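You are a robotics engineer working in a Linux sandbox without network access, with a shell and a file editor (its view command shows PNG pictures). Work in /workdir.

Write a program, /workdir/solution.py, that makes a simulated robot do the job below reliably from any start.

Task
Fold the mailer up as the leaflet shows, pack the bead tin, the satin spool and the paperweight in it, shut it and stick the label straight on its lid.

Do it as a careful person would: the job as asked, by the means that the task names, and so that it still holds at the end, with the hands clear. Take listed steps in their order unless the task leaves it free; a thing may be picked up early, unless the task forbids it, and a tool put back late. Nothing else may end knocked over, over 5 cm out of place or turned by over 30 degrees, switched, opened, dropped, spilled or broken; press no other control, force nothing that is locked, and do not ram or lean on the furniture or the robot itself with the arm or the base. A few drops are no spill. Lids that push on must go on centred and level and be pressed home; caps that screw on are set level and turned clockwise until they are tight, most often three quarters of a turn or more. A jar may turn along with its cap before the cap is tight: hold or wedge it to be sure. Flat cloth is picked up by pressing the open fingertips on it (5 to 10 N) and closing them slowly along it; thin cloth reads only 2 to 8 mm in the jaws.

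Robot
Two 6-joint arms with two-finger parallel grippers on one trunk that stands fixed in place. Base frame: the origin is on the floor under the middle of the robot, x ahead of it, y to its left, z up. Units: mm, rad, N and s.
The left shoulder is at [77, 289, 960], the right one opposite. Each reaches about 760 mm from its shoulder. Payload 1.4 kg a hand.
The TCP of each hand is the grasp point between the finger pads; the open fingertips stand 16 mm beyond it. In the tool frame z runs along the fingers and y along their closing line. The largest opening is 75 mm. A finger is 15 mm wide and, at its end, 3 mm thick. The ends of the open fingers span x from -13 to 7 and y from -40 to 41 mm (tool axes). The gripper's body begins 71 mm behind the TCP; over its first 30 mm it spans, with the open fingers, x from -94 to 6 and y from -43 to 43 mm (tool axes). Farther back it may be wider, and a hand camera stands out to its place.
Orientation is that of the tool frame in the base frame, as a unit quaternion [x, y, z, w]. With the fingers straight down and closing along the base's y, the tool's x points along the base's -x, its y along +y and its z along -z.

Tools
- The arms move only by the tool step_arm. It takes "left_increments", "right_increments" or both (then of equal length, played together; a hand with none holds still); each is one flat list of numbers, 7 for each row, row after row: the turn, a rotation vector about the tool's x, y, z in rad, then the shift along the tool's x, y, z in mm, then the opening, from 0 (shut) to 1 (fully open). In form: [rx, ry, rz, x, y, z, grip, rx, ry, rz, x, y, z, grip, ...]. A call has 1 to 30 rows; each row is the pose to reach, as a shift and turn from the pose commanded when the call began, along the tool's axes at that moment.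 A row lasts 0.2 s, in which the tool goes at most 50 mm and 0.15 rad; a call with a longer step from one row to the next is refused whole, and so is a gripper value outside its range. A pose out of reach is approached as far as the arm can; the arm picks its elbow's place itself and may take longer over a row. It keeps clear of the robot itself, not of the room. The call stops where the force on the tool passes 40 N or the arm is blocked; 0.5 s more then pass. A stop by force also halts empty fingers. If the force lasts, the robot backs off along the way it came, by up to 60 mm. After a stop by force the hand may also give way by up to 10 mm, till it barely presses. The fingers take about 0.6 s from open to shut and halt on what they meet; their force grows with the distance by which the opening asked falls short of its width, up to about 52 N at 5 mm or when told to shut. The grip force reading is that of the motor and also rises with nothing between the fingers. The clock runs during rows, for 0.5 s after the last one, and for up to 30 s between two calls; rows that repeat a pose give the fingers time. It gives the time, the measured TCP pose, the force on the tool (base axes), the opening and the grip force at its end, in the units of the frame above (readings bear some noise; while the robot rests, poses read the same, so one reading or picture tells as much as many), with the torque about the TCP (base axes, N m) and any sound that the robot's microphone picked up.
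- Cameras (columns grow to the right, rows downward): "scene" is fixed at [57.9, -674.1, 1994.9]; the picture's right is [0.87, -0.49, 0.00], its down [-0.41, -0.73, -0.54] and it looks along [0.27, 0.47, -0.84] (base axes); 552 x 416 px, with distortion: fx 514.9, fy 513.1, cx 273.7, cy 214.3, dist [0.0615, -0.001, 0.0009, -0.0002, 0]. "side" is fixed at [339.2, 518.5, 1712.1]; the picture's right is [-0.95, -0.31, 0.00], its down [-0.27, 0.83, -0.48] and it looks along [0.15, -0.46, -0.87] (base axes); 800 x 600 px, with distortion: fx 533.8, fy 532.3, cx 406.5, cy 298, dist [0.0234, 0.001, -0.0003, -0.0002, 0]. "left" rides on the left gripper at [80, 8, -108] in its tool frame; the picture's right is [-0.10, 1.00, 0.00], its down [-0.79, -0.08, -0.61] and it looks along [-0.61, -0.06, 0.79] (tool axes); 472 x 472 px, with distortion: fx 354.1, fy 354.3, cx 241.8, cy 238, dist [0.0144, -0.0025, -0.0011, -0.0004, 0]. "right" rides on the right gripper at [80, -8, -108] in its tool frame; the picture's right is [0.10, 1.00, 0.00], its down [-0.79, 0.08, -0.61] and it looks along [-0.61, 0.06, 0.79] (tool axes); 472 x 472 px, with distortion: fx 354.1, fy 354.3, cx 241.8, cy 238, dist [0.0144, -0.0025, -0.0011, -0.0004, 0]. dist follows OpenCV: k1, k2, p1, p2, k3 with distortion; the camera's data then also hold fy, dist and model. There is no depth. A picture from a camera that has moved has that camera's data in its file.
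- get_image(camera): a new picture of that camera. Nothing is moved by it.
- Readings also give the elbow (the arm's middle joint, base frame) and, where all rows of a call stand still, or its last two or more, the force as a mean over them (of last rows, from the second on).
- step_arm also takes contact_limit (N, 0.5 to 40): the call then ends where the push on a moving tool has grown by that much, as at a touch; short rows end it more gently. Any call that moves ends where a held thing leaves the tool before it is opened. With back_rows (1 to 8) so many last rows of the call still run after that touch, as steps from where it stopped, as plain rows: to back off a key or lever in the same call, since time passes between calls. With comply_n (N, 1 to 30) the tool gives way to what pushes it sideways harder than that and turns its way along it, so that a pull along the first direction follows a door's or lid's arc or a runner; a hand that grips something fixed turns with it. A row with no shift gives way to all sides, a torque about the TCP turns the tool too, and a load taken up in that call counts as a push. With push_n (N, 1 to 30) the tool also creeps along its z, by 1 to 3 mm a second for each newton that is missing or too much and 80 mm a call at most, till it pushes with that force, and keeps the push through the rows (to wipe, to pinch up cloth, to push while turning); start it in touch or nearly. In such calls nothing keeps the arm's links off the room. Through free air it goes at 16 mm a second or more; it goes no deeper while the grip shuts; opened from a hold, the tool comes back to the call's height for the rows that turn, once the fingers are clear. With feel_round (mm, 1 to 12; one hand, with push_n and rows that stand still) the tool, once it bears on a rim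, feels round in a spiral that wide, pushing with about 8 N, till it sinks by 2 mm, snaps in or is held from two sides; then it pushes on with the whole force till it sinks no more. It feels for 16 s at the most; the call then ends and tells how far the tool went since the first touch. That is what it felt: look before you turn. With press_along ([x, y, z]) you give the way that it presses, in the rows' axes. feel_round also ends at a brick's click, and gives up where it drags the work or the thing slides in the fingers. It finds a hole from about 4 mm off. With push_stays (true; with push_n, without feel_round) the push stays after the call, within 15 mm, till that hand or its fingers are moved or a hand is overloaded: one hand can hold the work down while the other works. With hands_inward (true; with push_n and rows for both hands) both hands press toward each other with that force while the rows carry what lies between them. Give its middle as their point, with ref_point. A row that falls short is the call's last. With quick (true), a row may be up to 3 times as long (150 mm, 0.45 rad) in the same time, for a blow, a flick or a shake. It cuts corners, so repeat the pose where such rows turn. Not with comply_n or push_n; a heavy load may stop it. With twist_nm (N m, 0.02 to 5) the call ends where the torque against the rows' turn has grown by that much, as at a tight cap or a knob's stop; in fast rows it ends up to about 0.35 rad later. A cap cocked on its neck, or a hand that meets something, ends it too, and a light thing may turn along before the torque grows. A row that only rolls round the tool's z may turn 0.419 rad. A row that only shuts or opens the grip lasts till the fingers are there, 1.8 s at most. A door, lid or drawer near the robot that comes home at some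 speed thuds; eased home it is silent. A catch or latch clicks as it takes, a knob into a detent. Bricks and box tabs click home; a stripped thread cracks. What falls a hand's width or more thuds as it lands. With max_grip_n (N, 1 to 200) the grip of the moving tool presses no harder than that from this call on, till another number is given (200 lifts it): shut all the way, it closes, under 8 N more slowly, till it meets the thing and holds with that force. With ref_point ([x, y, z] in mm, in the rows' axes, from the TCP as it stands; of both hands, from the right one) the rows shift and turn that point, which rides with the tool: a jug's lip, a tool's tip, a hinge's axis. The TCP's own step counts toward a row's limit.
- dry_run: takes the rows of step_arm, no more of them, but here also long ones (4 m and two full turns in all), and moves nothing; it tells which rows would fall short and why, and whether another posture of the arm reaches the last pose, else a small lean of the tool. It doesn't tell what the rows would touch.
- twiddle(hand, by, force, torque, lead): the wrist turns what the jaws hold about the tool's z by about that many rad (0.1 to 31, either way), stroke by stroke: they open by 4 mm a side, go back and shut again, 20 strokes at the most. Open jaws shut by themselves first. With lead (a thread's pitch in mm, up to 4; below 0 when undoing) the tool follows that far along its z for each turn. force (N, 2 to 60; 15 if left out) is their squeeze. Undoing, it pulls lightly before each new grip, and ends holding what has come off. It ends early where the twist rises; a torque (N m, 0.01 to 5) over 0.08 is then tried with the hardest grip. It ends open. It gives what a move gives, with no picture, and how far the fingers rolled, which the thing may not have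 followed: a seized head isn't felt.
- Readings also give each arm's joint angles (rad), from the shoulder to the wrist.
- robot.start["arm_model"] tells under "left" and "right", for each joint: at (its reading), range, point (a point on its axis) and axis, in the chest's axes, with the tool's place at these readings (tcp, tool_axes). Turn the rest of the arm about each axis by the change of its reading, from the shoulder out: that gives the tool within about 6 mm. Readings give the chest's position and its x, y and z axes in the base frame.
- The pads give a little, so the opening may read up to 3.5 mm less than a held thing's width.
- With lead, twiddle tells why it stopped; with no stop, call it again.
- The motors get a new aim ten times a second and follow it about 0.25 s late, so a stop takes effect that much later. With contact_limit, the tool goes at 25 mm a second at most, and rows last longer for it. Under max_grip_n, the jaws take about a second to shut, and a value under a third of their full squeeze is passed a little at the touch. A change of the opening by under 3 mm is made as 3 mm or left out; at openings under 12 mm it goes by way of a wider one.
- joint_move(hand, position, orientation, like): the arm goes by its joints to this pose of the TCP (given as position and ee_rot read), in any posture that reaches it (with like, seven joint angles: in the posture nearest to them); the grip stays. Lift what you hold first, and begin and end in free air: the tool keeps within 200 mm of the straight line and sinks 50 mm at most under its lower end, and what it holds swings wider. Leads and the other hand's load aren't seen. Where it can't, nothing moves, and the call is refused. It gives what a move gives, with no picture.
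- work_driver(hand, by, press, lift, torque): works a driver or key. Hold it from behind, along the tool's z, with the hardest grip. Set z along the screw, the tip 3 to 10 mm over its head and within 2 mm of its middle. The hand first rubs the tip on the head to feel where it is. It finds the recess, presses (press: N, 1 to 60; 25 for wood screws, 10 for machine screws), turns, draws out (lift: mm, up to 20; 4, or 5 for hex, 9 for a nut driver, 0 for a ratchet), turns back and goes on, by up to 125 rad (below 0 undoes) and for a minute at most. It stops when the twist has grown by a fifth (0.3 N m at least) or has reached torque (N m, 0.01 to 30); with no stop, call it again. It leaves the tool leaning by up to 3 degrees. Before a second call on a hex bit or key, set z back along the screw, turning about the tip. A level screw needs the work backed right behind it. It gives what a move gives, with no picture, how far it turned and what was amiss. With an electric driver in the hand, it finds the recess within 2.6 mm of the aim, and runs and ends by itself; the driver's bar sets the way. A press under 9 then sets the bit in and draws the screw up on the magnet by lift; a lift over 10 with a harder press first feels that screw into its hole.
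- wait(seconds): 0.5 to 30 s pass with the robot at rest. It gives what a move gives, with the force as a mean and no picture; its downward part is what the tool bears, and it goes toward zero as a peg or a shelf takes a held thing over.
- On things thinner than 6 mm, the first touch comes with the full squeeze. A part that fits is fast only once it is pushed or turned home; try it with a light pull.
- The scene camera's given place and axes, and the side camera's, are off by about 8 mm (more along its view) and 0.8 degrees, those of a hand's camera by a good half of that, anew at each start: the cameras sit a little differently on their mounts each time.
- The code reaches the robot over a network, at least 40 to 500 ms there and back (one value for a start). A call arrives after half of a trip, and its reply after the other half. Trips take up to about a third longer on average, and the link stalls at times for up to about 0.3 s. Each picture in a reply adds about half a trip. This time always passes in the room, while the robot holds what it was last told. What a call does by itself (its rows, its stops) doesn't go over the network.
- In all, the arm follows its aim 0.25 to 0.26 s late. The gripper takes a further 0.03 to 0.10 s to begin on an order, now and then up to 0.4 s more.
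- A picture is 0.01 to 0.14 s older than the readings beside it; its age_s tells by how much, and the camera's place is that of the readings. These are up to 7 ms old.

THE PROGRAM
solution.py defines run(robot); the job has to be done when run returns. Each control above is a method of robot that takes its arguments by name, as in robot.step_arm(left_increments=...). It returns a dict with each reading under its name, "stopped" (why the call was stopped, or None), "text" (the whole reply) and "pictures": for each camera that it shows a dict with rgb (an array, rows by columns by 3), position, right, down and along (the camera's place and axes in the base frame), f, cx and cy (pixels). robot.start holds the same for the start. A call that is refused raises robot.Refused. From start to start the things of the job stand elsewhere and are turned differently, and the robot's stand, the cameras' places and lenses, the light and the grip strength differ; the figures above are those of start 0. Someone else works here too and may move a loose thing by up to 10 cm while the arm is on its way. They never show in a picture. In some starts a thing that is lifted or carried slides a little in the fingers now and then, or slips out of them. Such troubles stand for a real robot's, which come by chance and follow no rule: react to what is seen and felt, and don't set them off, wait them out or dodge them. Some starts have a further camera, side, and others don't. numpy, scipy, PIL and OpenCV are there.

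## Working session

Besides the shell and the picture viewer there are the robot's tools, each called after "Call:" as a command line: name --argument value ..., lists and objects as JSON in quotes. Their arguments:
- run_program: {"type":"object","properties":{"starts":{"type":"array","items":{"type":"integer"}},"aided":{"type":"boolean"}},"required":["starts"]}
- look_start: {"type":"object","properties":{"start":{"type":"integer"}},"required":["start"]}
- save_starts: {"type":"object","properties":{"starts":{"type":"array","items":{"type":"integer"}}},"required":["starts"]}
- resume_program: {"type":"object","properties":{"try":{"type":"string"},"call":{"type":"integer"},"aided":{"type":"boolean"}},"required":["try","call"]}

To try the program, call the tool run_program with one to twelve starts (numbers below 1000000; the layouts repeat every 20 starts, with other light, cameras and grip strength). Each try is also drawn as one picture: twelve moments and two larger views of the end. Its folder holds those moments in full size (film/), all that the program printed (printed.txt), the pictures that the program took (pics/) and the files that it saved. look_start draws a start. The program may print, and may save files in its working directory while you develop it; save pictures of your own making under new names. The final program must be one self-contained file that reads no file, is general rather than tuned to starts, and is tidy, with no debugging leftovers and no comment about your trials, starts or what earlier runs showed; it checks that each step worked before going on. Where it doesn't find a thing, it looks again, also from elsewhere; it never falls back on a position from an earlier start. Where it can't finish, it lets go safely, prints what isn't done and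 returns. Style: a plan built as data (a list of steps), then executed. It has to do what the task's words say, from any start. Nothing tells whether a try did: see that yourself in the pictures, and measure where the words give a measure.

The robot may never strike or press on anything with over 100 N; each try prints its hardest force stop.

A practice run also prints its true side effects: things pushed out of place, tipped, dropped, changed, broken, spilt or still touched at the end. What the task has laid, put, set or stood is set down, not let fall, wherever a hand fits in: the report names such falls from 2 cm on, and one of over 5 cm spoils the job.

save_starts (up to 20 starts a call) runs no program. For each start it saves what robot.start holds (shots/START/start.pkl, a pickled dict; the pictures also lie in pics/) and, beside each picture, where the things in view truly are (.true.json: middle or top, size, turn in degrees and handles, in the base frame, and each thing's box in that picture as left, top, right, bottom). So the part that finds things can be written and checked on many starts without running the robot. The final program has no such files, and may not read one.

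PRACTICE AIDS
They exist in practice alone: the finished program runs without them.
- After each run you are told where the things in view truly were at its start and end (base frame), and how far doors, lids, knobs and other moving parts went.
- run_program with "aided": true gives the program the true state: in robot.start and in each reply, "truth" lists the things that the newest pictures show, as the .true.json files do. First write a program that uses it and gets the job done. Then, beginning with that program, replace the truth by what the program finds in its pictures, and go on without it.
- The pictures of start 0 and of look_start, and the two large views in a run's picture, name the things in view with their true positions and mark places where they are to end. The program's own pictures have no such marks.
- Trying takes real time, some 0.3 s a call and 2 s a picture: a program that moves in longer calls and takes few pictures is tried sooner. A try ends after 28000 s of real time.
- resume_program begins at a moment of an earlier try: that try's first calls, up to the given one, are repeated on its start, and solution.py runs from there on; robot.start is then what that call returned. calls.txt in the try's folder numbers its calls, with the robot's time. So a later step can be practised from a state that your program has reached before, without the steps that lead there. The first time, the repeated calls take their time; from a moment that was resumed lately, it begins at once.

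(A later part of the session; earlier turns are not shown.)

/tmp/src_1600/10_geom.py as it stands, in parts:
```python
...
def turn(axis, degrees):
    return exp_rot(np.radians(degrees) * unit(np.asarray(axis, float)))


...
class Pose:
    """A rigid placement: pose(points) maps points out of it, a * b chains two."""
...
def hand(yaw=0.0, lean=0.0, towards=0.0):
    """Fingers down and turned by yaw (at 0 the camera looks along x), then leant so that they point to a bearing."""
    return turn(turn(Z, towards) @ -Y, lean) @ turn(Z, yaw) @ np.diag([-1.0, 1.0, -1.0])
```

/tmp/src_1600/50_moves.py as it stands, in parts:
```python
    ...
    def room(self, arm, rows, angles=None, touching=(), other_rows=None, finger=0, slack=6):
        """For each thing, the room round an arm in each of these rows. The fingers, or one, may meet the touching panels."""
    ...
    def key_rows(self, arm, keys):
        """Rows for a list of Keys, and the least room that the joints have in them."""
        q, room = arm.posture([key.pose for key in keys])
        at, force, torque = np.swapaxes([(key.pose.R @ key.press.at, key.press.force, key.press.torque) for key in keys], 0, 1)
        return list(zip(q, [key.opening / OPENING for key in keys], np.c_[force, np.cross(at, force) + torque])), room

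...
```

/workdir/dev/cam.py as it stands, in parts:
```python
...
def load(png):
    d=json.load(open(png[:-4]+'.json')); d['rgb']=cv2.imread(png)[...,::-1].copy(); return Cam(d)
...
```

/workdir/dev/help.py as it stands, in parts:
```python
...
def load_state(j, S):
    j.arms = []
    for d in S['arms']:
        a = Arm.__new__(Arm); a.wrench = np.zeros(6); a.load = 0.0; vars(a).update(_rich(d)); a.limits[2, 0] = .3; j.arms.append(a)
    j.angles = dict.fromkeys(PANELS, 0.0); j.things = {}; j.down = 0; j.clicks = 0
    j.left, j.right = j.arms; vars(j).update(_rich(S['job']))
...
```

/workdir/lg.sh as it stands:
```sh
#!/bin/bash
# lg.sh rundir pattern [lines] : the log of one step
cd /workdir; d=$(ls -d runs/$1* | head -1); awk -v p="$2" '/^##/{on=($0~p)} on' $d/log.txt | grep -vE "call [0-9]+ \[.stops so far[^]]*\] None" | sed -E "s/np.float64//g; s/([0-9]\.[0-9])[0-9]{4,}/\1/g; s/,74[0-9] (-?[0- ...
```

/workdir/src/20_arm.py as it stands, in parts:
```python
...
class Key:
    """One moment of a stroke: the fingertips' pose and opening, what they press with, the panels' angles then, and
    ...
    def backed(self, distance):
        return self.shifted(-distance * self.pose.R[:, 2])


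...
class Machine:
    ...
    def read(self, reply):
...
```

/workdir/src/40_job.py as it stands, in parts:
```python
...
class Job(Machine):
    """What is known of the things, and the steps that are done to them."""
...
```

```bash
cd /workdir; cat src/55_shift.py; grep -n "STOOP\|PLINTH\|TRUNK" src/*.py | head -20; sed -n 48,70p src/34_find.py; cat /tmp/tk.py
```

```text
    def best_key(self, options, touching, other_rows=[]):
        """Of these (arm, key, cost), the one with most room at the key and on the way to it: (cost, arm, key)."""
        best = (np.inf,)
        for arm in self.arms:
            mine = [(key, cost) for a, key, cost in options if a is arm]
            if mine:
                rows, joints = self.key_rows(arm, [key.backed(up) for up in (0, 45) for key, _ in mine])
                room = np.min([100 * joints, *self.room(arm, rows, None, touching, other_rows).values()], axis=0).reshape(2, -1).min(axis=0)
                costs = 18 - np.minimum(room, 18) + [cost for _, cost in mine]
                best = min(best, (costs.min(), arm, mine[costs.argmin()][0]), key=lambda b: b[0])
        LOG('  best_key', round(best[0], 1), best[1].name, (self.box.inv() * best[2].pose).p, (self.box.inv() * best[2].pose).R.T.ravel())
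        return best

    def reach(self, arm, key):
        """Bring the fingertips to a key along the fingers, having made up for what they miss by just before it."""
        self.make_way(arm)
        self.travel(arm, key.backed(45).pose, key.opening)
        self.move(arm, key.backed(10).pose, key.backed(10).pose, step=10)
        key = key.aimed(key.backed(10).pose.p - arm.pose.p)
        self.move(arm, key.pose, key.pose, step=4)
        return key

    # ------------------------------------------------------------ shifting the mailer

    def free_place(self, x, y, yaw):
        """The pose nearest to this one to which the mailer can be slid with room round it, and stays on the table."""
        poses = panel_poses(Pose(), self.angles)
        points = np.vstack([poses[name](np.c_[rim + (np.roll(rim, 1, axis=0) - rim) * t, np.zeros(len(rim))])
                            for name in PANELS for rim in [np.array(PANELS[name][3])] for t in (0, 0.33, 0.67)])
        places = [flat(x + dx, v, yaw) for dx in range(-70, 51, 10) for v in range(-120, 261, 10)]
        moved = np.array([[self.box.towards(place, t)(points) for t in (0, 0.3, 0.6, 1)] for place in places])
        gaps = np.min([thing.distance(moved).min(axis=2) for thing in self.things.values()], axis=0)
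        costs = [((place.p[0] - x) / 14) ** 2 + ((place.p[1] - y) / 50) ** 2 + max(0, 66 - self.edge.inv()(place.p)[0]) ** 2 / 10 for place in places]
        costs += np.maximum(0, 28 - gaps[:, 3]) ** 2 / 20 + np.maximum(0, np.minimum(gaps[:, 0], 8) - gaps.min(axis=1)) ** 2
        return places[np.argmin(costs)]

    def shift(self, target):
        """Slide the mailer to a place, in the way that leaves more room, if there is one. A way that has failed counts as tighter."""
        flaps = max(abs(self.angles[side + " outer wall"]) + abs(self.rolled(side)) for side in SIDES)
        ways = [way for way, possible in ((self.slide, flaps < 20), (self.drag, self.angles["front wall"] > 60)) if possible]
        cost, action, way = min([(cost + 8 * self.tries[way.__name__], action, way) for way in ways for cost, action in [way(target)]],
                                key=lambda option: option[0], default=(np.inf, None, None))
        LOG(' shift', target.p[:2], round(target.yaw), way and way.__name__, round(min(cost, 999)))
        if cost > 40:
            return False
        self.stirred = {"floor"}
        self.tries[way.__name__] += 1
        action()
        self.box = target
        self.look()
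        if self.near(target):
            self.tries[way.__name__] = 0
        return True

    def slide(self, target):
        """Slide the mailer over the table, with two fingertips on each of its side flaps."""
        def go():
            for arm, grip in keys.items():
                self.pin(arm, Key(start * grip, PINS[1]), 6)
            count = 2 + int(max(np.linalg.norm((target * grip).p - (start * grip).p) for grip in keys.values()) / 4)
            ways = {arm: [start.towards(target, t) * grip for t in np.linspace(0, 1, count)] for arm, grip in keys.items()}
            self.play({arm: arm.line(Press(2.5 * unit(way[-1].p - way[0].p) - 6 * Z), *way, way[-1]) for arm, way in ways.items()})
            for _ in range(3):
                lags = {arm: ((target * grip).p - arm.pose.p) * vec(1, 1, 0) for arm, grip in keys.items()}
                if np.linalg.norm(list(lags.values()), axis=1).max() > 3:
                    self.play({arm: arm.line(*[arm.goal.shifted(lag)] * 2, step=4) for arm, lag in lags.items()})
            self.play({arm: arm.line(Press(-6 * Z), *[Pose((*arm.pose.p[:2], arm.goal.p[2]), arm.goal.R)] * 2, step=5) for arm in self.arms})
            self.box = target
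            for arm in self.arms:
                self.unpin(arm, Key(arm.goal, PINS[1]))
                self.leave(arm)

        start, keys, cost = self.box, {}, 0
        for arm in self.arms:
            grips = [Pose((0, arm.side * y, CARD + 6 * abs(R[2, 0])), R) for y in (115, 135, 180, 200) for yaw in range(-120, 121, 15)
                     for R in (hand(yaw) @ turn(Y, lean) for lean in (0, 15, -15, 30))]
            rooms = []
            for self.box in (target, start):
                rows, joints = self.key_rows(arm, [Key(self.box * grip, PINS[1]).backed(up) for up in (0, 45) for grip in grips])
                rooms += [joints * 100, *self.room(arm, rows, touching=[n for n in PANELS if "wall" in n and arm.name in n], other_rows=[]).values()]
                centres, radii = arm_balls(arm, rows)
                rooms.append((arm.side * self.box.inv()(centres)[..., 1] - radii)[:, :-8].min(axis=1) - 10)
            room = np.minimum(np.reshape(rooms, (-1, len(grips))).min(axis=0), 20)
            best = np.argmax(room - [10 * grip.R[2, 2] + 0.02 * abs(grip.p[1]) for grip in grips])
            keys[arm], cost = grips[best], max(cost, 18 - room[best])
        return cost, go

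    def drag(self, target):
        """Slide the mailer by its front wall or, once it is shut, with two fingertips on its lid."""
        def go():
            at = self.reach(arm, key).pose
            end = target * start.inv() * at
            self.move(arm, Press(-5 * Z) if shut else 0.0, *[at] * 5); show(self, 'pinched', arm)
            self.move(arm, end, end, end, step=6, swing=2); show(self, 'dragged', arm)
            self.box = target
            end = Pose((*arm.pose.p[:2], end.p[2]), end.R)
            self.move(arm, Press(), key.opening, *[end] * 3, end.shifted(-45 * end.R[:, 2]), step=10)
            self.leave(arm)

        start, shut, options = self.box, self.angles["lid"] > 75, []
        touching = ["lid" if shut else "front wall"]
        for arm in self.arms:
            on_lid = [Key(start * Pose((0, 0, WALL + 6 * abs(R[2, 0])), R), PINS[0]) for yaw in range(-90, 91, 30) for R in (hand(yaw), hand(yaw) @ turn(Y, -15))]
            keys, self.box = on_lid if shut else [key for key, _ in self.pinches(arm, "front wall")], target
            rows, joints = self.key_rows(arm, [Key(target * start.inv() * key.pose, key.opening) for key in keys])
            later, self.box = np.min([100 * joints, *self.room(arm, rows, None, touching, []).values()], axis=0), start
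            options += [(arm, key, 10 * (1 + key.pose.R[2, 2]) + 2 * max(0, 10 - room)) for key, room in zip(keys, later)]
        cost, arm, key = self.best_key(options, touching)
        return cost, go
src/32_model.py:82:PLINTH = block(flat(-22, 0, 0), 200, 430, 128)      # the robot's own stand
src/32_model.py:83:TRUNK = block(flat(-60, 0, 0), 200, 400, 330)
src/32_model.py:90:STOOP = turn(Y, -18)                # leans a hand so that its body is over its fingertips
src/50_moves.py:21:        room["stand"] = (PLINTH.distance(sent[0]) - radii).min(axis=1)
src/50_moves.py:22:        room["trunk"] = (TRUNK.distance(sent[0]) - radii)[:, :-10].min(axis=1)
src/70_pack.py:7:        keys = [(self.right, Key(Pose(item.p - 12 * Z, hand(yaw) @ STOOP), OPENING), abs(yaw - 90 - self.box.yaw) / 60)
src/70_pack.py:62:        arm, place = self.right, self.box * Pose((-2, y, CARD + ITEM * layer + 6), hand(90) @ STOOP)
    evidence = (seen * [camera.sample(likeness(camera, name), grid) for camera in cameras]).sum(axis=0)
    evidence = (evidence - 0.3 * (name not in ("mailer", "table", "leaflet"))) / (seen.sum(axis=0) + 0.3)
    half, best = int((np.linalg.norm(outline, axis=1).max() + rim) / CELL), (-np.inf,)
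    for yaw in yaws:
        shape, corners = np.zeros((2 * half + 1,) * 2, np.float32), np.int32((outline @ turn(Z, yaw)[:2, :2].T / CELL + half)[:, ::-1].round())
        cv2.polylines(shape, [corners], False, -1, int(2 * rim / CELL))
        cv2.fillPoly(shape, [corners], 1)
        shape = np.where(shape > 0, 1 / np.sum(shape > 0), shape / np.sum(shape < 0)).astype(np.float32)
        score = cv2.filter2D(evidence, -1, shape, borderType=cv2.BORDER_CONSTANT) / 2
        score[~allowed(grid)] = -1
        i, j = np.unravel_index(score.argmax(), score.shape)
        best = max(best, (score[i, j], *grid[i, j, :2], yaw))
    return best[0], flat(*best[1:], z)


def closed(outline):
    return np.vstack([outline, outline[:1]])


def fit_solid(camera, name, outline, height, pose):
    """Move an upright prism, given by its top, till its rim fits a picture: (the share of the rim that fits, its pose).
    Rounded edges may make it look smaller all round."""
    image, corners = likeness(camera, name), np.array([(x, y, z) for z in (0, -height) for x, y in outline])
import sys,pickle,os,glob
os.makedirs('/tmp/grid',exist_ok=True); src=''.join(open(f).read() for f in sorted(glob.glob('/workdir/src/[0-8]*.py')))+open('/workdir/dev/help.py').read()
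os.chdir('/tmp/grid'); exec(compile(src,'lib.py','exec'))
def LOG(*a): pass
j=Job.__new__(Job); load_state(j,pickle.load(open('/workdir/runs/102_start73/ck_36.pkl','rb')))
B=j.box.inv()
for y in (0,25,40,52):
  for grip in ((24,1),(24,-1),(0,0)):
    arm=j.right; a=(arm,'tuck',(267,-y),'tuck',158,grip,lambda a,l:{},['tuck'])
    c,keys=j.push_keys(*a,[])
    if not keys: continue
    s,pin=j.best_pin(j.left,'lid',3,keys); pr=j.key_rows(j.left,[pin])[0]
    c,keys=j.push_keys(*a,pr)
    if not keys: continue
    k=[k for k in keys if k.peak][0]; P=B*k.pose; rows=j.key_rows(arm,[k])[0]; r=j.room(arm,rows,k.angles,['tuck'],pr)
    A,Bb=arm_balls(arm,rows),arm_balls(j.left,pr); D=cdist(A[0][0],Bb[0][0])-A[1][:,None]-Bb[1]; i,m=np.unravel_index(D.argmin(),D.shape)
    print(y,grip,round(c,1),round(s,1),P.p.round(),'z',P.R[:,2].round(2),'x',P.R[:,0].round(2),'at',k.press.at.round(),[(round(g[0]),n) for g,n in sorted((tuple(g),n) for n,g in r.items())[:3]],'balls',i,m,round(D.min()), (B*pin.pose).R[:,[0,2]].T.round(1).ravel())
```

```bash
cd /workdir; ./lg.sh 102_start77 'pack the satin' 40 | cut -c1-260 | head -50; ls runs/102_start77/ck_*.pkl | tail -40 | tr '\n' ' '
```

```text
## pack the satin spool 0 call 820
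 place ((5.0), 'tuck')
 option [360. 70.] -28 11.0
 best_key 0.4 right [3.1 -295.4 154.9] [-0.2 -1. 0.2 -1. 0.2 0. -0. -0.2 -1. ]
 item satin spool 0.64 ('err', array([-0.6, -2.3]), (15.0))
 item bead tin 0.31 ('err', array([0.8, -2.7]), (15.0))
 best_key 40.1 right [6.3 -311.8 15. ] [1. -0. -0.3 -0. -1. 0. -0.3 0. -1. ]
 solid satin spool 1.0 [221.3 -208.1 767. ] -3.3 ('err', array([0.7, -0.4]), (11.7))
 best_key 39.8 right [6.6 -309.5 15. ] [0.9 -0.1 -0.3 -0.1 -1. 0. -0.3 0. -1. ]
 call 830 ["right hand out of reach, approached as far as the arm can: row 1 (row 1: the arm would meet the robot's body; short by 8.0 mm and 0.017 rad)"] None
!! pack the satin spool the arm stopped short: out of reach
 resync [-0.2 0.5 -0.1]
 state fw=88 bw=88 Lfe=90 Lbe=90 Low=90 Lwt=90 Liw=90 Rfe=90 Rbe=90 Row=90 Rwt=90 Riw=90
## pack the satin spool 1 call 843
 place ((4.7), 'tuck')
 option [360. 70.] -28 11.2
 best_key 0.4 right [21.9 -305.7 154.9] [-0.9 0.4 0.2 0.4 0.9 0. -0.2 0.1 -1. ]
 item satin spool 0.63 ('err', array([3.4, 1.7]), (15.0))
 item bead tin 0.29 ('err', array([0.9, 1.3]), (15.0))
 best_key 38.5 right [7.9 -306.7 15. ] [1. -0. -0.3 -0. -1. 0. -0.3 0. -1. ]
 solid satin spool 1.0 [221.3 -208.4 767. ] 0.0 ('err', array([0.7, -0.7]), (15.0))
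 best_key 38.7 right [6.7 -310.1 15. ] [1. -0. -0.3 -0. -1. 0. -0.3 0. -1. ]
 call 854 ["right hand out of reach, approached as far as the arm can: row 1 (row 1: the arm would meet the robot's body; short by 8.0 mm and 0.0 rad)"] None
!! pack the satin spool the arm stopped short: out of reach
 resync [0.6 0.4 0.1]
 state fw=89 bw=88 Lfe=90 Lbe=90 Low=90 Lwt=90 Liw=90 Rfe=90 Rbe=90 Row=90 Rwt=90 Riw=90
## pack the satin spool 2 call 866
 place ((7.0), 'lid')
 option [345. 40.] -35 9.0
 best_key 0.0 right [-54.9 -18. 42.1] [-0. -1. -0. -1. 0. -0. 0. 0. -1.]
 shift [345. 40.] -35 drag 0
871 pinched r at[-54.8 -17.9 42.2] err[0.4 -0.7 0.4] felt[-0. -0. 0.4] op2.6 | M365,78 -29 
872 dragged r at[-57.8 -41.5 41.5] err[-0. 1.7 -0.3] felt[-0.1 0.2 -0.9] op2.6 | M349,54 -36 
 state fw=89 bw=90 Lfe=90 Lbe=90 Low=90 Lwt=90 Liw=90 Rfe=90 Rbe=90 Row=90 Rwt=90 Riw=90
 place ((5.9), 'lid')
 best_key 0.4 right [57.1 -271.1 154.9] [-1. 0.3 0.2 0.3 1. 0. -0.2 0. -1. ]
 off aim left [3.1 -6.9 12.4 -11.5 -1.3 -0.1]
 item satin spool 0.63 ('err', array([3.4, -2.3]), (15.0))
 item bead tin 0.3 ('err', array([0.9, 1.3]), (15.0))
 best_key 38.6 right [45.3 -276.8 15. ] [0.9 0.1 -0.3 0.1 -1. 0. -0.3 -0. -1. ]
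runs/102_start77/ck_12.pkl runs/102_start77/ck_13.pkl runs/102_start77/ck_14.pkl runs/102_start77/ck_15.pkl runs/102_start77/ck_16.pkl runs/102_start77/ck_17.pkl runs/102_start77/ck_18.pkl runs/102_start77/ck_19.pkl runs/102_start77/ck_2.pkl runs/102_start77/ck_20.pkl runs/102_start77/ck_21.pkl runs/102_start77/ck_22.pkl runs/102_start77/ck_23.pkl runs/102_start77/ck_24.pkl runs/102_start77/ck_25.pkl runs/102_start77/ck_26.pkl runs/102_start77/ck_27.pkl runs/102_start77/ck_28.pkl runs/102_start77/ck_29.pkl runs/102_start77/ck_3.pkl runs/102_start77/ck_30.pkl runs/102_start77/ck_31.pkl runs/102_start77/ck_32.pkl runs/102_start77/ck_33.pkl runs/102_start77/ck_34.pkl runs/102_start77/ck_35.pkl runs/102_start77/ck_36.pkl runs/102_start77/ck_37.pkl runs/102_start77/ck_38.pkl runs/102_start77/ck_39.pkl runs/102_start77/ck_4.pkl runs/102_start77/ck_40.pkl runs/102_start77/ck_41.pkl runs/102_start77/ck_42.pkl runs/102_start77/ck_43.pkl runs/102_start77/ck_5.pkl runs/102_start77/ck_6.pkl runs/102_start77/ck_7.pkl runs/102_start77/ck_8.pkl runs/102_start77/ck_9.pkl 
```

```bash
cd /workdir; grep -n "pack the satin spool 0" -B6 runs/102_start77/log.txt | grep look; sed -n 60,136p src/32_model.py; cat > /tmp/gr.py <<'E'
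import sys,pickle,os,glob
os.makedirs('/tmp/grid',exist_ok=True); src=''.join(open(f).read() for f in sorted(glob.glob('/workdir/src/[0-8]*.py')))+open('/workdir/dev/help.py').read()
os.chdir('/tmp/grid'); exec(compile(src,'lib.py','exec'))
def LOG(*a): pass
j=Job.__new__(Job); load_state(j,pickle.load(open('/workdir/runs/102_start77/ck_39.pkl','rb')))
print(j.box.p, j.box.yaw, {k:v.p for k,v in j.items.items()})
item=j.items['satin spool']
for lean in (-18,0,-30,12):
  print('lean',lean)
  for yaw in range(-180,180,20):
    key=Key(Pose(item.p-12*Z, hand(yaw)@turn(Y,lean)),75)
    rows,jo=j.key_rows(j.right,[key,key.backed(45)])
    r=j.room(j.right,rows,None,['satin spool','board'],[])
    print('  ',yaw,jo.round(2),sorted((round(g.min()),n) for n,g in r.items())[:3])
E
python3 /tmp/gr.py
```

```text
457-  look 37 call 820 box [360.9  68.2] -28 cpu 323 43:33

# ---------------------------------------------------------------- keeping clear

class Slab:
    """A convex outline with a thickness, as something to keep clear of."""

    def __init__(self, pose, outline, low, high):
        corners = np.array(outline, float)
        normals = unit((np.roll(corners, -1, axis=0) - corners) @ np.array([[0, -1.0], [1, 0]]))
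        self.normals = normals * np.sign(((corners - corners.mean(axis=0)) * normals).sum(axis=1))[:, None]
        self.pose, self.offsets, self.low, self.high = pose, (corners * self.normals).sum(axis=1), low, high

    def distance(self, points):
        p = self.pose.R.T @ points.reshape(-1, 3).T - (self.pose.p @ self.pose.R)[:, None]
        across, up = (self.normals @ p[:2] - self.offsets[:, None]).max(axis=0), np.maximum(self.low - p[2], p[2] - self.high)
        return (np.sqrt(np.maximum(across, 0) ** 2 + np.maximum(up, 0) ** 2) + np.minimum(np.maximum(across, up), 0)).reshape(points.shape[:-1])


def block(pose, half_x, half_y, height):
    return Slab(pose, [(half_x, half_y), (half_x, -half_y), (-half_x, -half_y), (-half_x, half_y)], -50, height)


PLINTH = block(flat(-22, 0, 0), 200, 430, 128)      # the robot's own stand
TRUNK = block(flat(-60, 0, 0), 200, 400, 330)


HANDS = np.array([hand(yaw, lean, towards * 360 / count) for yaw in np.arange(-135, 136, 22.5)
                  for lean, count in ((0, 1), (17, 8), (34, 12), (50, 16), (66, 16)) for towards in range(count)])


STOOP = turn(Y, -18)                # leans a hand so that its body is over its fingertips


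@cache
def hand_balls(side):
    """Balls that fill a shut hand, from its fingertips: x, y, z, radius, and the share of the opening they move by."""
    balls = [(x, s * r, z, r, s / 2) for z, r, n in ((-13, 3.3, 3), (-23, 4.7, 3), (-35, 6.5, 3), (-49, 9, 3), (-63, 12, 3))
             for x in np.linspace(0.75 * z - 6 + r, 6 - r, n) for s in (-1, 1)]
    balls += [(x, s * 32, -85, 11, s / 8) for x in (-83, -55, -28, -1) for s in (-1, 0, 1)]
    balls += [(-44, 0, z, 30, 0) for z in (-120, -150)] + [(88, side * 8, -131, 21, 0), (55, side * 5, -118, 14, 0), (20, 0, -110, 16, 0)]
    return np.array(balls)


FINGER_BALLS = 30                                   # how many of them belong to the fingers
COARSE = np.r_[0, 1, 4, 5, 12, 13, 16, 17, 24:62]   # those that matter to the other arm


def arm_balls(arm, rows, sent=False):
    """Centres (row, ball, 3) and radii of the balls that fill a hand and its arm: as they are, or as commanded."""
    q = np.array([row[0] for row in rows])
    tip, R, joints, axes = arm.true_chain(q)
    if sent:
        tip, R, joints, axes = arm.chain(q + arm.give(q, np.array([row[2] for row in rows])))
        tip = tip + R @ TIP
    balls, openings = hand_balls(arm.side), OPENING * np.array([row[1] for row in rows])
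    local = balls[:, :3] + openings[:, None, None] * balls[:, 4:] * Y
    wrist = tip - R @ vec(44, 0, 182)
    links = [tip - R @ vec(0, 0, 5 if arm.load else 100), wrist, joints[:, 4], joints[:, 4] + 0.8 * (joints[:, 4] - wrist), (wrist + joints[:, 3]) / 2]
    links += [joints[:, a] + t * (joints[:, a - 1] - joints[:, a]) for a in (3, 2) for t in (0, 0.2, 0.4, 0.6, 0.8)]
    centres = np.concatenate([tip[:, None] + local @ R.swapaxes(1, 2), np.stack(links, axis=1)], axis=1)
    return centres, np.r_[balls[:, 3], arm.load, 32, 32, 42, 34, np.full(10, 40.0)]


def gap(mine, theirs):
    """For each row of one set of balls, the least gap to any row of another. Balls that add nothing are left out."""
    (centres, radii), (others, sizes) = [(c[:, COARSE], r[COARSE]) for c, r in (mine, theirs)]
    others = np.c_[others.reshape(-1, 3), np.tile(sizes, len(others))]
    others = others[np.unique((others / 9).round(), axis=0, return_index=True)[1]]
    gaps = (cdist(centres.reshape(-1, 3), others[:, :3]) - others[:, 3]).min(axis=1)
    return (gaps.reshape(centres.shape[:2]) - radii).min(axis=1)


def finger_edges(opening, side):
    """Points along the edges of one finger, from the middle between the fingertips, and the edges' directions."""
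    s = np.r_[np.arange(0, 30, 0.75), np.arange(30, 68, 2)]
    edges = np.array([np.c_[x, side * (opening / 2 + y), -s] for x in (6 + 0 * s, -6 - 0.75 * s) for y in (0 * s, 2.7 + 0.28 * s)])
    return np.stack([edges, unit(np.gradient(edges, axis=1))]).reshape(2, -1, 3)
[361.2  68.6 740. ] -27.980004753559314 {'satin spool': array([ 221.3, -208.4,  767. ]), 'bead tin': array([ 304., -238.,  767.]), 'paperweight': array([374.1,  99.3, 758. ]), 'label': array([338.2, 391.6, 815. ])}
lean -18
   -180 [-0.5 -0.6] [(-20, 'stand'), (8, 'trunk'), (43, 'bead tin')]
   -160 [-0.8 -0.8] [(-19, 'stand'), (-2, 'trunk'), (28, 'bead tin')]
   -140 [-1. -1.] [(-24, 'stand'), (-6, 'trunk'), (17, 'bead tin')]
   -120 [-0.7 -0.7] [(-30, 'stand'), (-1, 'trunk'), (16, 'bead tin')]
   -100 [-0.4 -0.4] [(-29, 'stand'), (9, 'trunk'), (17, 'bead tin')]
   -80 [-0.1 -0.1] [(-28, 'stand'), (9, 'trunk'), (19, 'bead tin')]
   -60 [0.3 0.2] [(-34, 'stand'), (-22, 'trunk'), (27, 'bead tin')]
   -40 [0.3 0.4] [(-57, 'trunk'), (-35, 'stand'), (40, 'bead tin')]
   -20 [0.3 0.3] [(-79, 'trunk'), (-37, 'stand'), (54, 'bead tin')]
   0 [0.2 0.3] [(-85, 'trunk'), (-38, 'stand'), (43, 'bead tin')]
   20 [0.2 0.3] [(-74, 'trunk'), (-39, 'stand'), (29, 'bead tin')]
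   40 [0.2 0.3] [(-48, 'trunk'), (-39, 'stand'), (18, 'bead tin')]
   60 [0.2 0.3] [(-39, 'stand'), (-10, 'trunk'), (17, 'bead tin')]
   80 [0.2 0.3] [(-26, 'stand'), (10, 'trunk'), (16, 'bead tin')]
   100 [0.3 0.4] [(-27, 'stand'), (11, 'trunk'), (18, 'bead tin')]
   120 [0.3 0.4] [(-28, 'stand'), (1, 'trunk'), (26, 'bead tin')]
   140 [0.2 0.1] [(-23, 'stand'), (-4, 'trunk'), (41, 'bead tin')]
   160 [-0.2 -0.2] [(-19, 'stand'), (-2, 'trunk'), (54, 'bead tin')]
lean 0
   -180 [-0.3 -0.3] [(-40, 'stand'), (-22, 'trunk'), (48, 'bead tin')]
   -160 [-0.7 -0.7] [(-40, 'stand'), (-30, 'trunk'), (34, 'bead tin')]
   -140 [-1. -1.] [(-40, 'stand'), (-28, 'trunk'), (20, 'bead tin')]
   -120 [-0.6 -0.6] [(-40, 'stand'), (-16, 'trunk'), (17, 'bead tin')]
   -100 [-0.1 -0.1] [(-32, 'stand'), (6, 'trunk'), (14, 'bead tin')]
   -80 [0.3 0.3] [(-23, 'stand'), (14, 'bead tin'), (15, 'trunk')]
   -60 [0.3 0.4] [(-16, 'stand'), (2, 'trunk'), (19, 'bead tin')]
   -40 [0.4 0.5] [(-20, 'trunk'), (-9, 'stand'), (31, 'bead tin')]
   -20 [0.5 0.5] [(-33, 'trunk'), (-10, 'stand'), (46, 'bead tin')]
   0 [0.5 0.6] [(-36, 'trunk'), (-11, 'stand'), (32, 'bead tin')]
   20 [0.5 0.6] [(-28, 'trunk'), (-11, 'stand'), (20, 'bead tin')]
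   40 [0.5 0.6] [(-12, 'stand'), (-11, 'trunk'), (14, 'bead tin')]
   60 [0.5 0.6] [(-15, 'stand'), (14, 'trunk'), (15, 'bead tin')]
   80 [0.5 0.6] [(-24, 'stand'), (14, 'trunk'), (17, 'bead tin')]
   100 [0.4 0.5] [(-32, 'stand'), (6, 'trunk'), (22, 'bead tin')]
   120 [0.4 0.5] [(-40, 'stand'), (-15, 'trunk'), (32, 'bead tin')]
   140 [0.3 0.4] [(-41, 'stand'), (-28, 'trunk'), (45, 'bead tin')]
   160 [0.1 0.1] [(-40, 'stand'), (-31, 'trunk'), (57, 'bead tin')]
lean -30
   -180 [-0.7 -0.7] [(-7, 'stand'), (31, 'trunk'), (37, 'bead tin')]
   -160 [-0.9 -0.9] [(-10, 'stand'), (20, 'trunk'), (23, 'bead tin')]
   -140 [-1. -1.] [(-12, 'stand'), (3, 'right lid wing'), (12, 'trunk')]
   -120 [-0.8 -0.8] [(-23, 'stand'), (10, 'trunk'), (14, 'bead tin')]
   -100 [-0.5 -0.6] [(-27, 'stand'), (11, 'trunk'), (18, 'bead tin')]
   -80 [-0.3 -0.3] [(-31, 'stand'), (4, 'trunk'), (21, 'bead tin')]
   -60 [ 0.1 -0.1] [(-62, 'stand'), (-35, 'trunk'), (30, 'bead tin')]
   -40 [0.3 0.3] [(-78, 'trunk'), (-62, 'stand'), (44, 'bead tin')]
   -20 [0.2 0.3] [(-105, 'trunk'), (-63, 'stand'), (53, 'satin spool')]
   0 [0.1 0.2] [(-112, 'trunk'), (-64, 'stand'), (47, 'bead tin')]
   20 [0.  0.1] [(-100, 'trunk'), (-65, 'stand'), (33, 'bead tin')]
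   40 [-0.  0.] [(-68, 'trunk'), (-66, 'stand'), (20, 'bead tin')]
   60 [0.  0.1] [(-50, 'stand'), (-22, 'trunk'), (17, 'bead tin')]
   80 [0.1 0.2] [(-28, 'stand'), (7, 'trunk'), (14, 'bead tin')]
   100 [0.2 0.3] [(-25, 'stand'), (13, 'trunk'), (15, 'bead tin')]
   120 [0.3 0.1] [(-21, 'stand'), (12, 'trunk'), (22, 'bead tin')]
   140 [-0.1 -0.2] [(-12, 'stand'), (13, 'trunk'), (35, 'bead tin')]
   160 [-0.4 -0.4] [(-12, 'stand'), (19, 'trunk'), (42, 'bead tin')]
lean 12
   -180 [-0.1  0. ] [(-58, 'stand'), (-56, 'trunk'), (51, 'bead tin')]
   -160 [-0.6 -0.5] [(-57, 'stand'), (-54, 'trunk'), (37, 'bead tin')]
   -140 [-1. -1.] [(-57, 'stand'), (-47, 'trunk'), (23, 'bead tin')]
   -120 [-0.4 -0.3] [(-59, 'stand'), (-27, 'trunk'), (17, 'bead tin')]
   -100 [0.1 0.2] [(-34, 'stand'), (3, 'trunk'), (12, 'bead tin')]
   -80 [0.2 0.3] [(-22, 'stand'), (10, 'bead tin'), (16, 'trunk')]
   -60 [0.4 0.5] [(-10, 'stand'), (12, 'bead tin'), (15, 'trunk')]
   -40 [0.5 0.6] [(1, 'stand'), (1, 'trunk'), (23, 'bead tin')]
   -20 [0.6 0.7] [(-7, 'trunk'), (-1, 'stand'), (38, 'bead tin')]
   0 [0.7 0.8] [(-8, 'trunk'), (-2, 'stand'), (24, 'bead tin')]
   20 [0.7 0.8] [(-2, 'trunk'), (0, 'stand'), (12, 'bead tin')]
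   40 [0.7 0.8] [(-1, 'right lid wing'), (4, 'stand'), (10, 'bead tin')]
   60 [0.7 0.8] [(-9, 'stand'), (2, 'right lid wing'), (13, 'bead tin')]
   80 [0.7 0.8] [(-22, 'stand'), (16, 'trunk'), (18, 'bead tin')]
   100 [0.6 0.7] [(-35, 'stand'), (2, 'trunk'), (23, 'bead tin')]
   120 [0.5 0.6] [(-57, 'stand'), (-28, 'trunk'), (34, 'bead tin')]
   140 [0.3 0.4] [(-57, 'stand'), (-48, 'trunk'), (48, 'bead tin')]
   160 [0.2 0.3] [(-58, 'stand'), (-56, 'trunk'), (57, 'satin spool')]
```

```bash
cd /workdir; grep -h " solid " runs/10[0-2]_*/log.txt runs/9[0-9]_*/log.txt 2>/dev/null | awk '{n=$2; if($2=="satin"||$2=="bead"){s=$4}else{s=$3}; print n, s}' | sort | awk '{a[$1]=a[$1]" "$2} END{for(k in a) print k, a[k]}' | cut -c1-700; grep -n "HALF_X, \|WALL\b.*=\|^CARD\|^TABLE" src/30_blank.py | head; cat dev/ed.py
```

```text
paperweight  0.84 0.89 0.95 0.98 1.0 1.0 1.0 1.0
bead  1.0 1.0 1.0 1.0 1.0 1.0
label  0.41 0.69 0.72 0.72 0.73 0.76 0.76 0.79 0.83 0.95 0.95 0.95 0.95 0.96 0.96 0.97 0.97 0.97 0.97 0.97 0.97 0.97 0.97 0.97 0.97 0.99 0.99 1.0 1.0
satin  1.0 1.0 1.0 1.0 1.0 1.0 1.0 1.0 1.0 1.0 1.0
6:CARD = 2.2
7:HALF_X, HALF_Y, WALL, LID = 54.0, 88.3, 63.0, 104.5
def sub(path, *pairs):
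    s=open(path).read()
    if isinstance(pairs[0],str): pairs=list(zip(pairs[::2],pairs[1::2]))
    for a,b in pairs:
        assert s.count(a)==1,(path,a,s.count(a))
        s=s.replace(a,b)
    open(path,'w').write(s)
def between(path,a,b,new):
    s=open(path).read(); i=s.index(a); k=s.index(b,i) if b else len(s); open(path,'w').write(s[:i]+new+s[k:])
```

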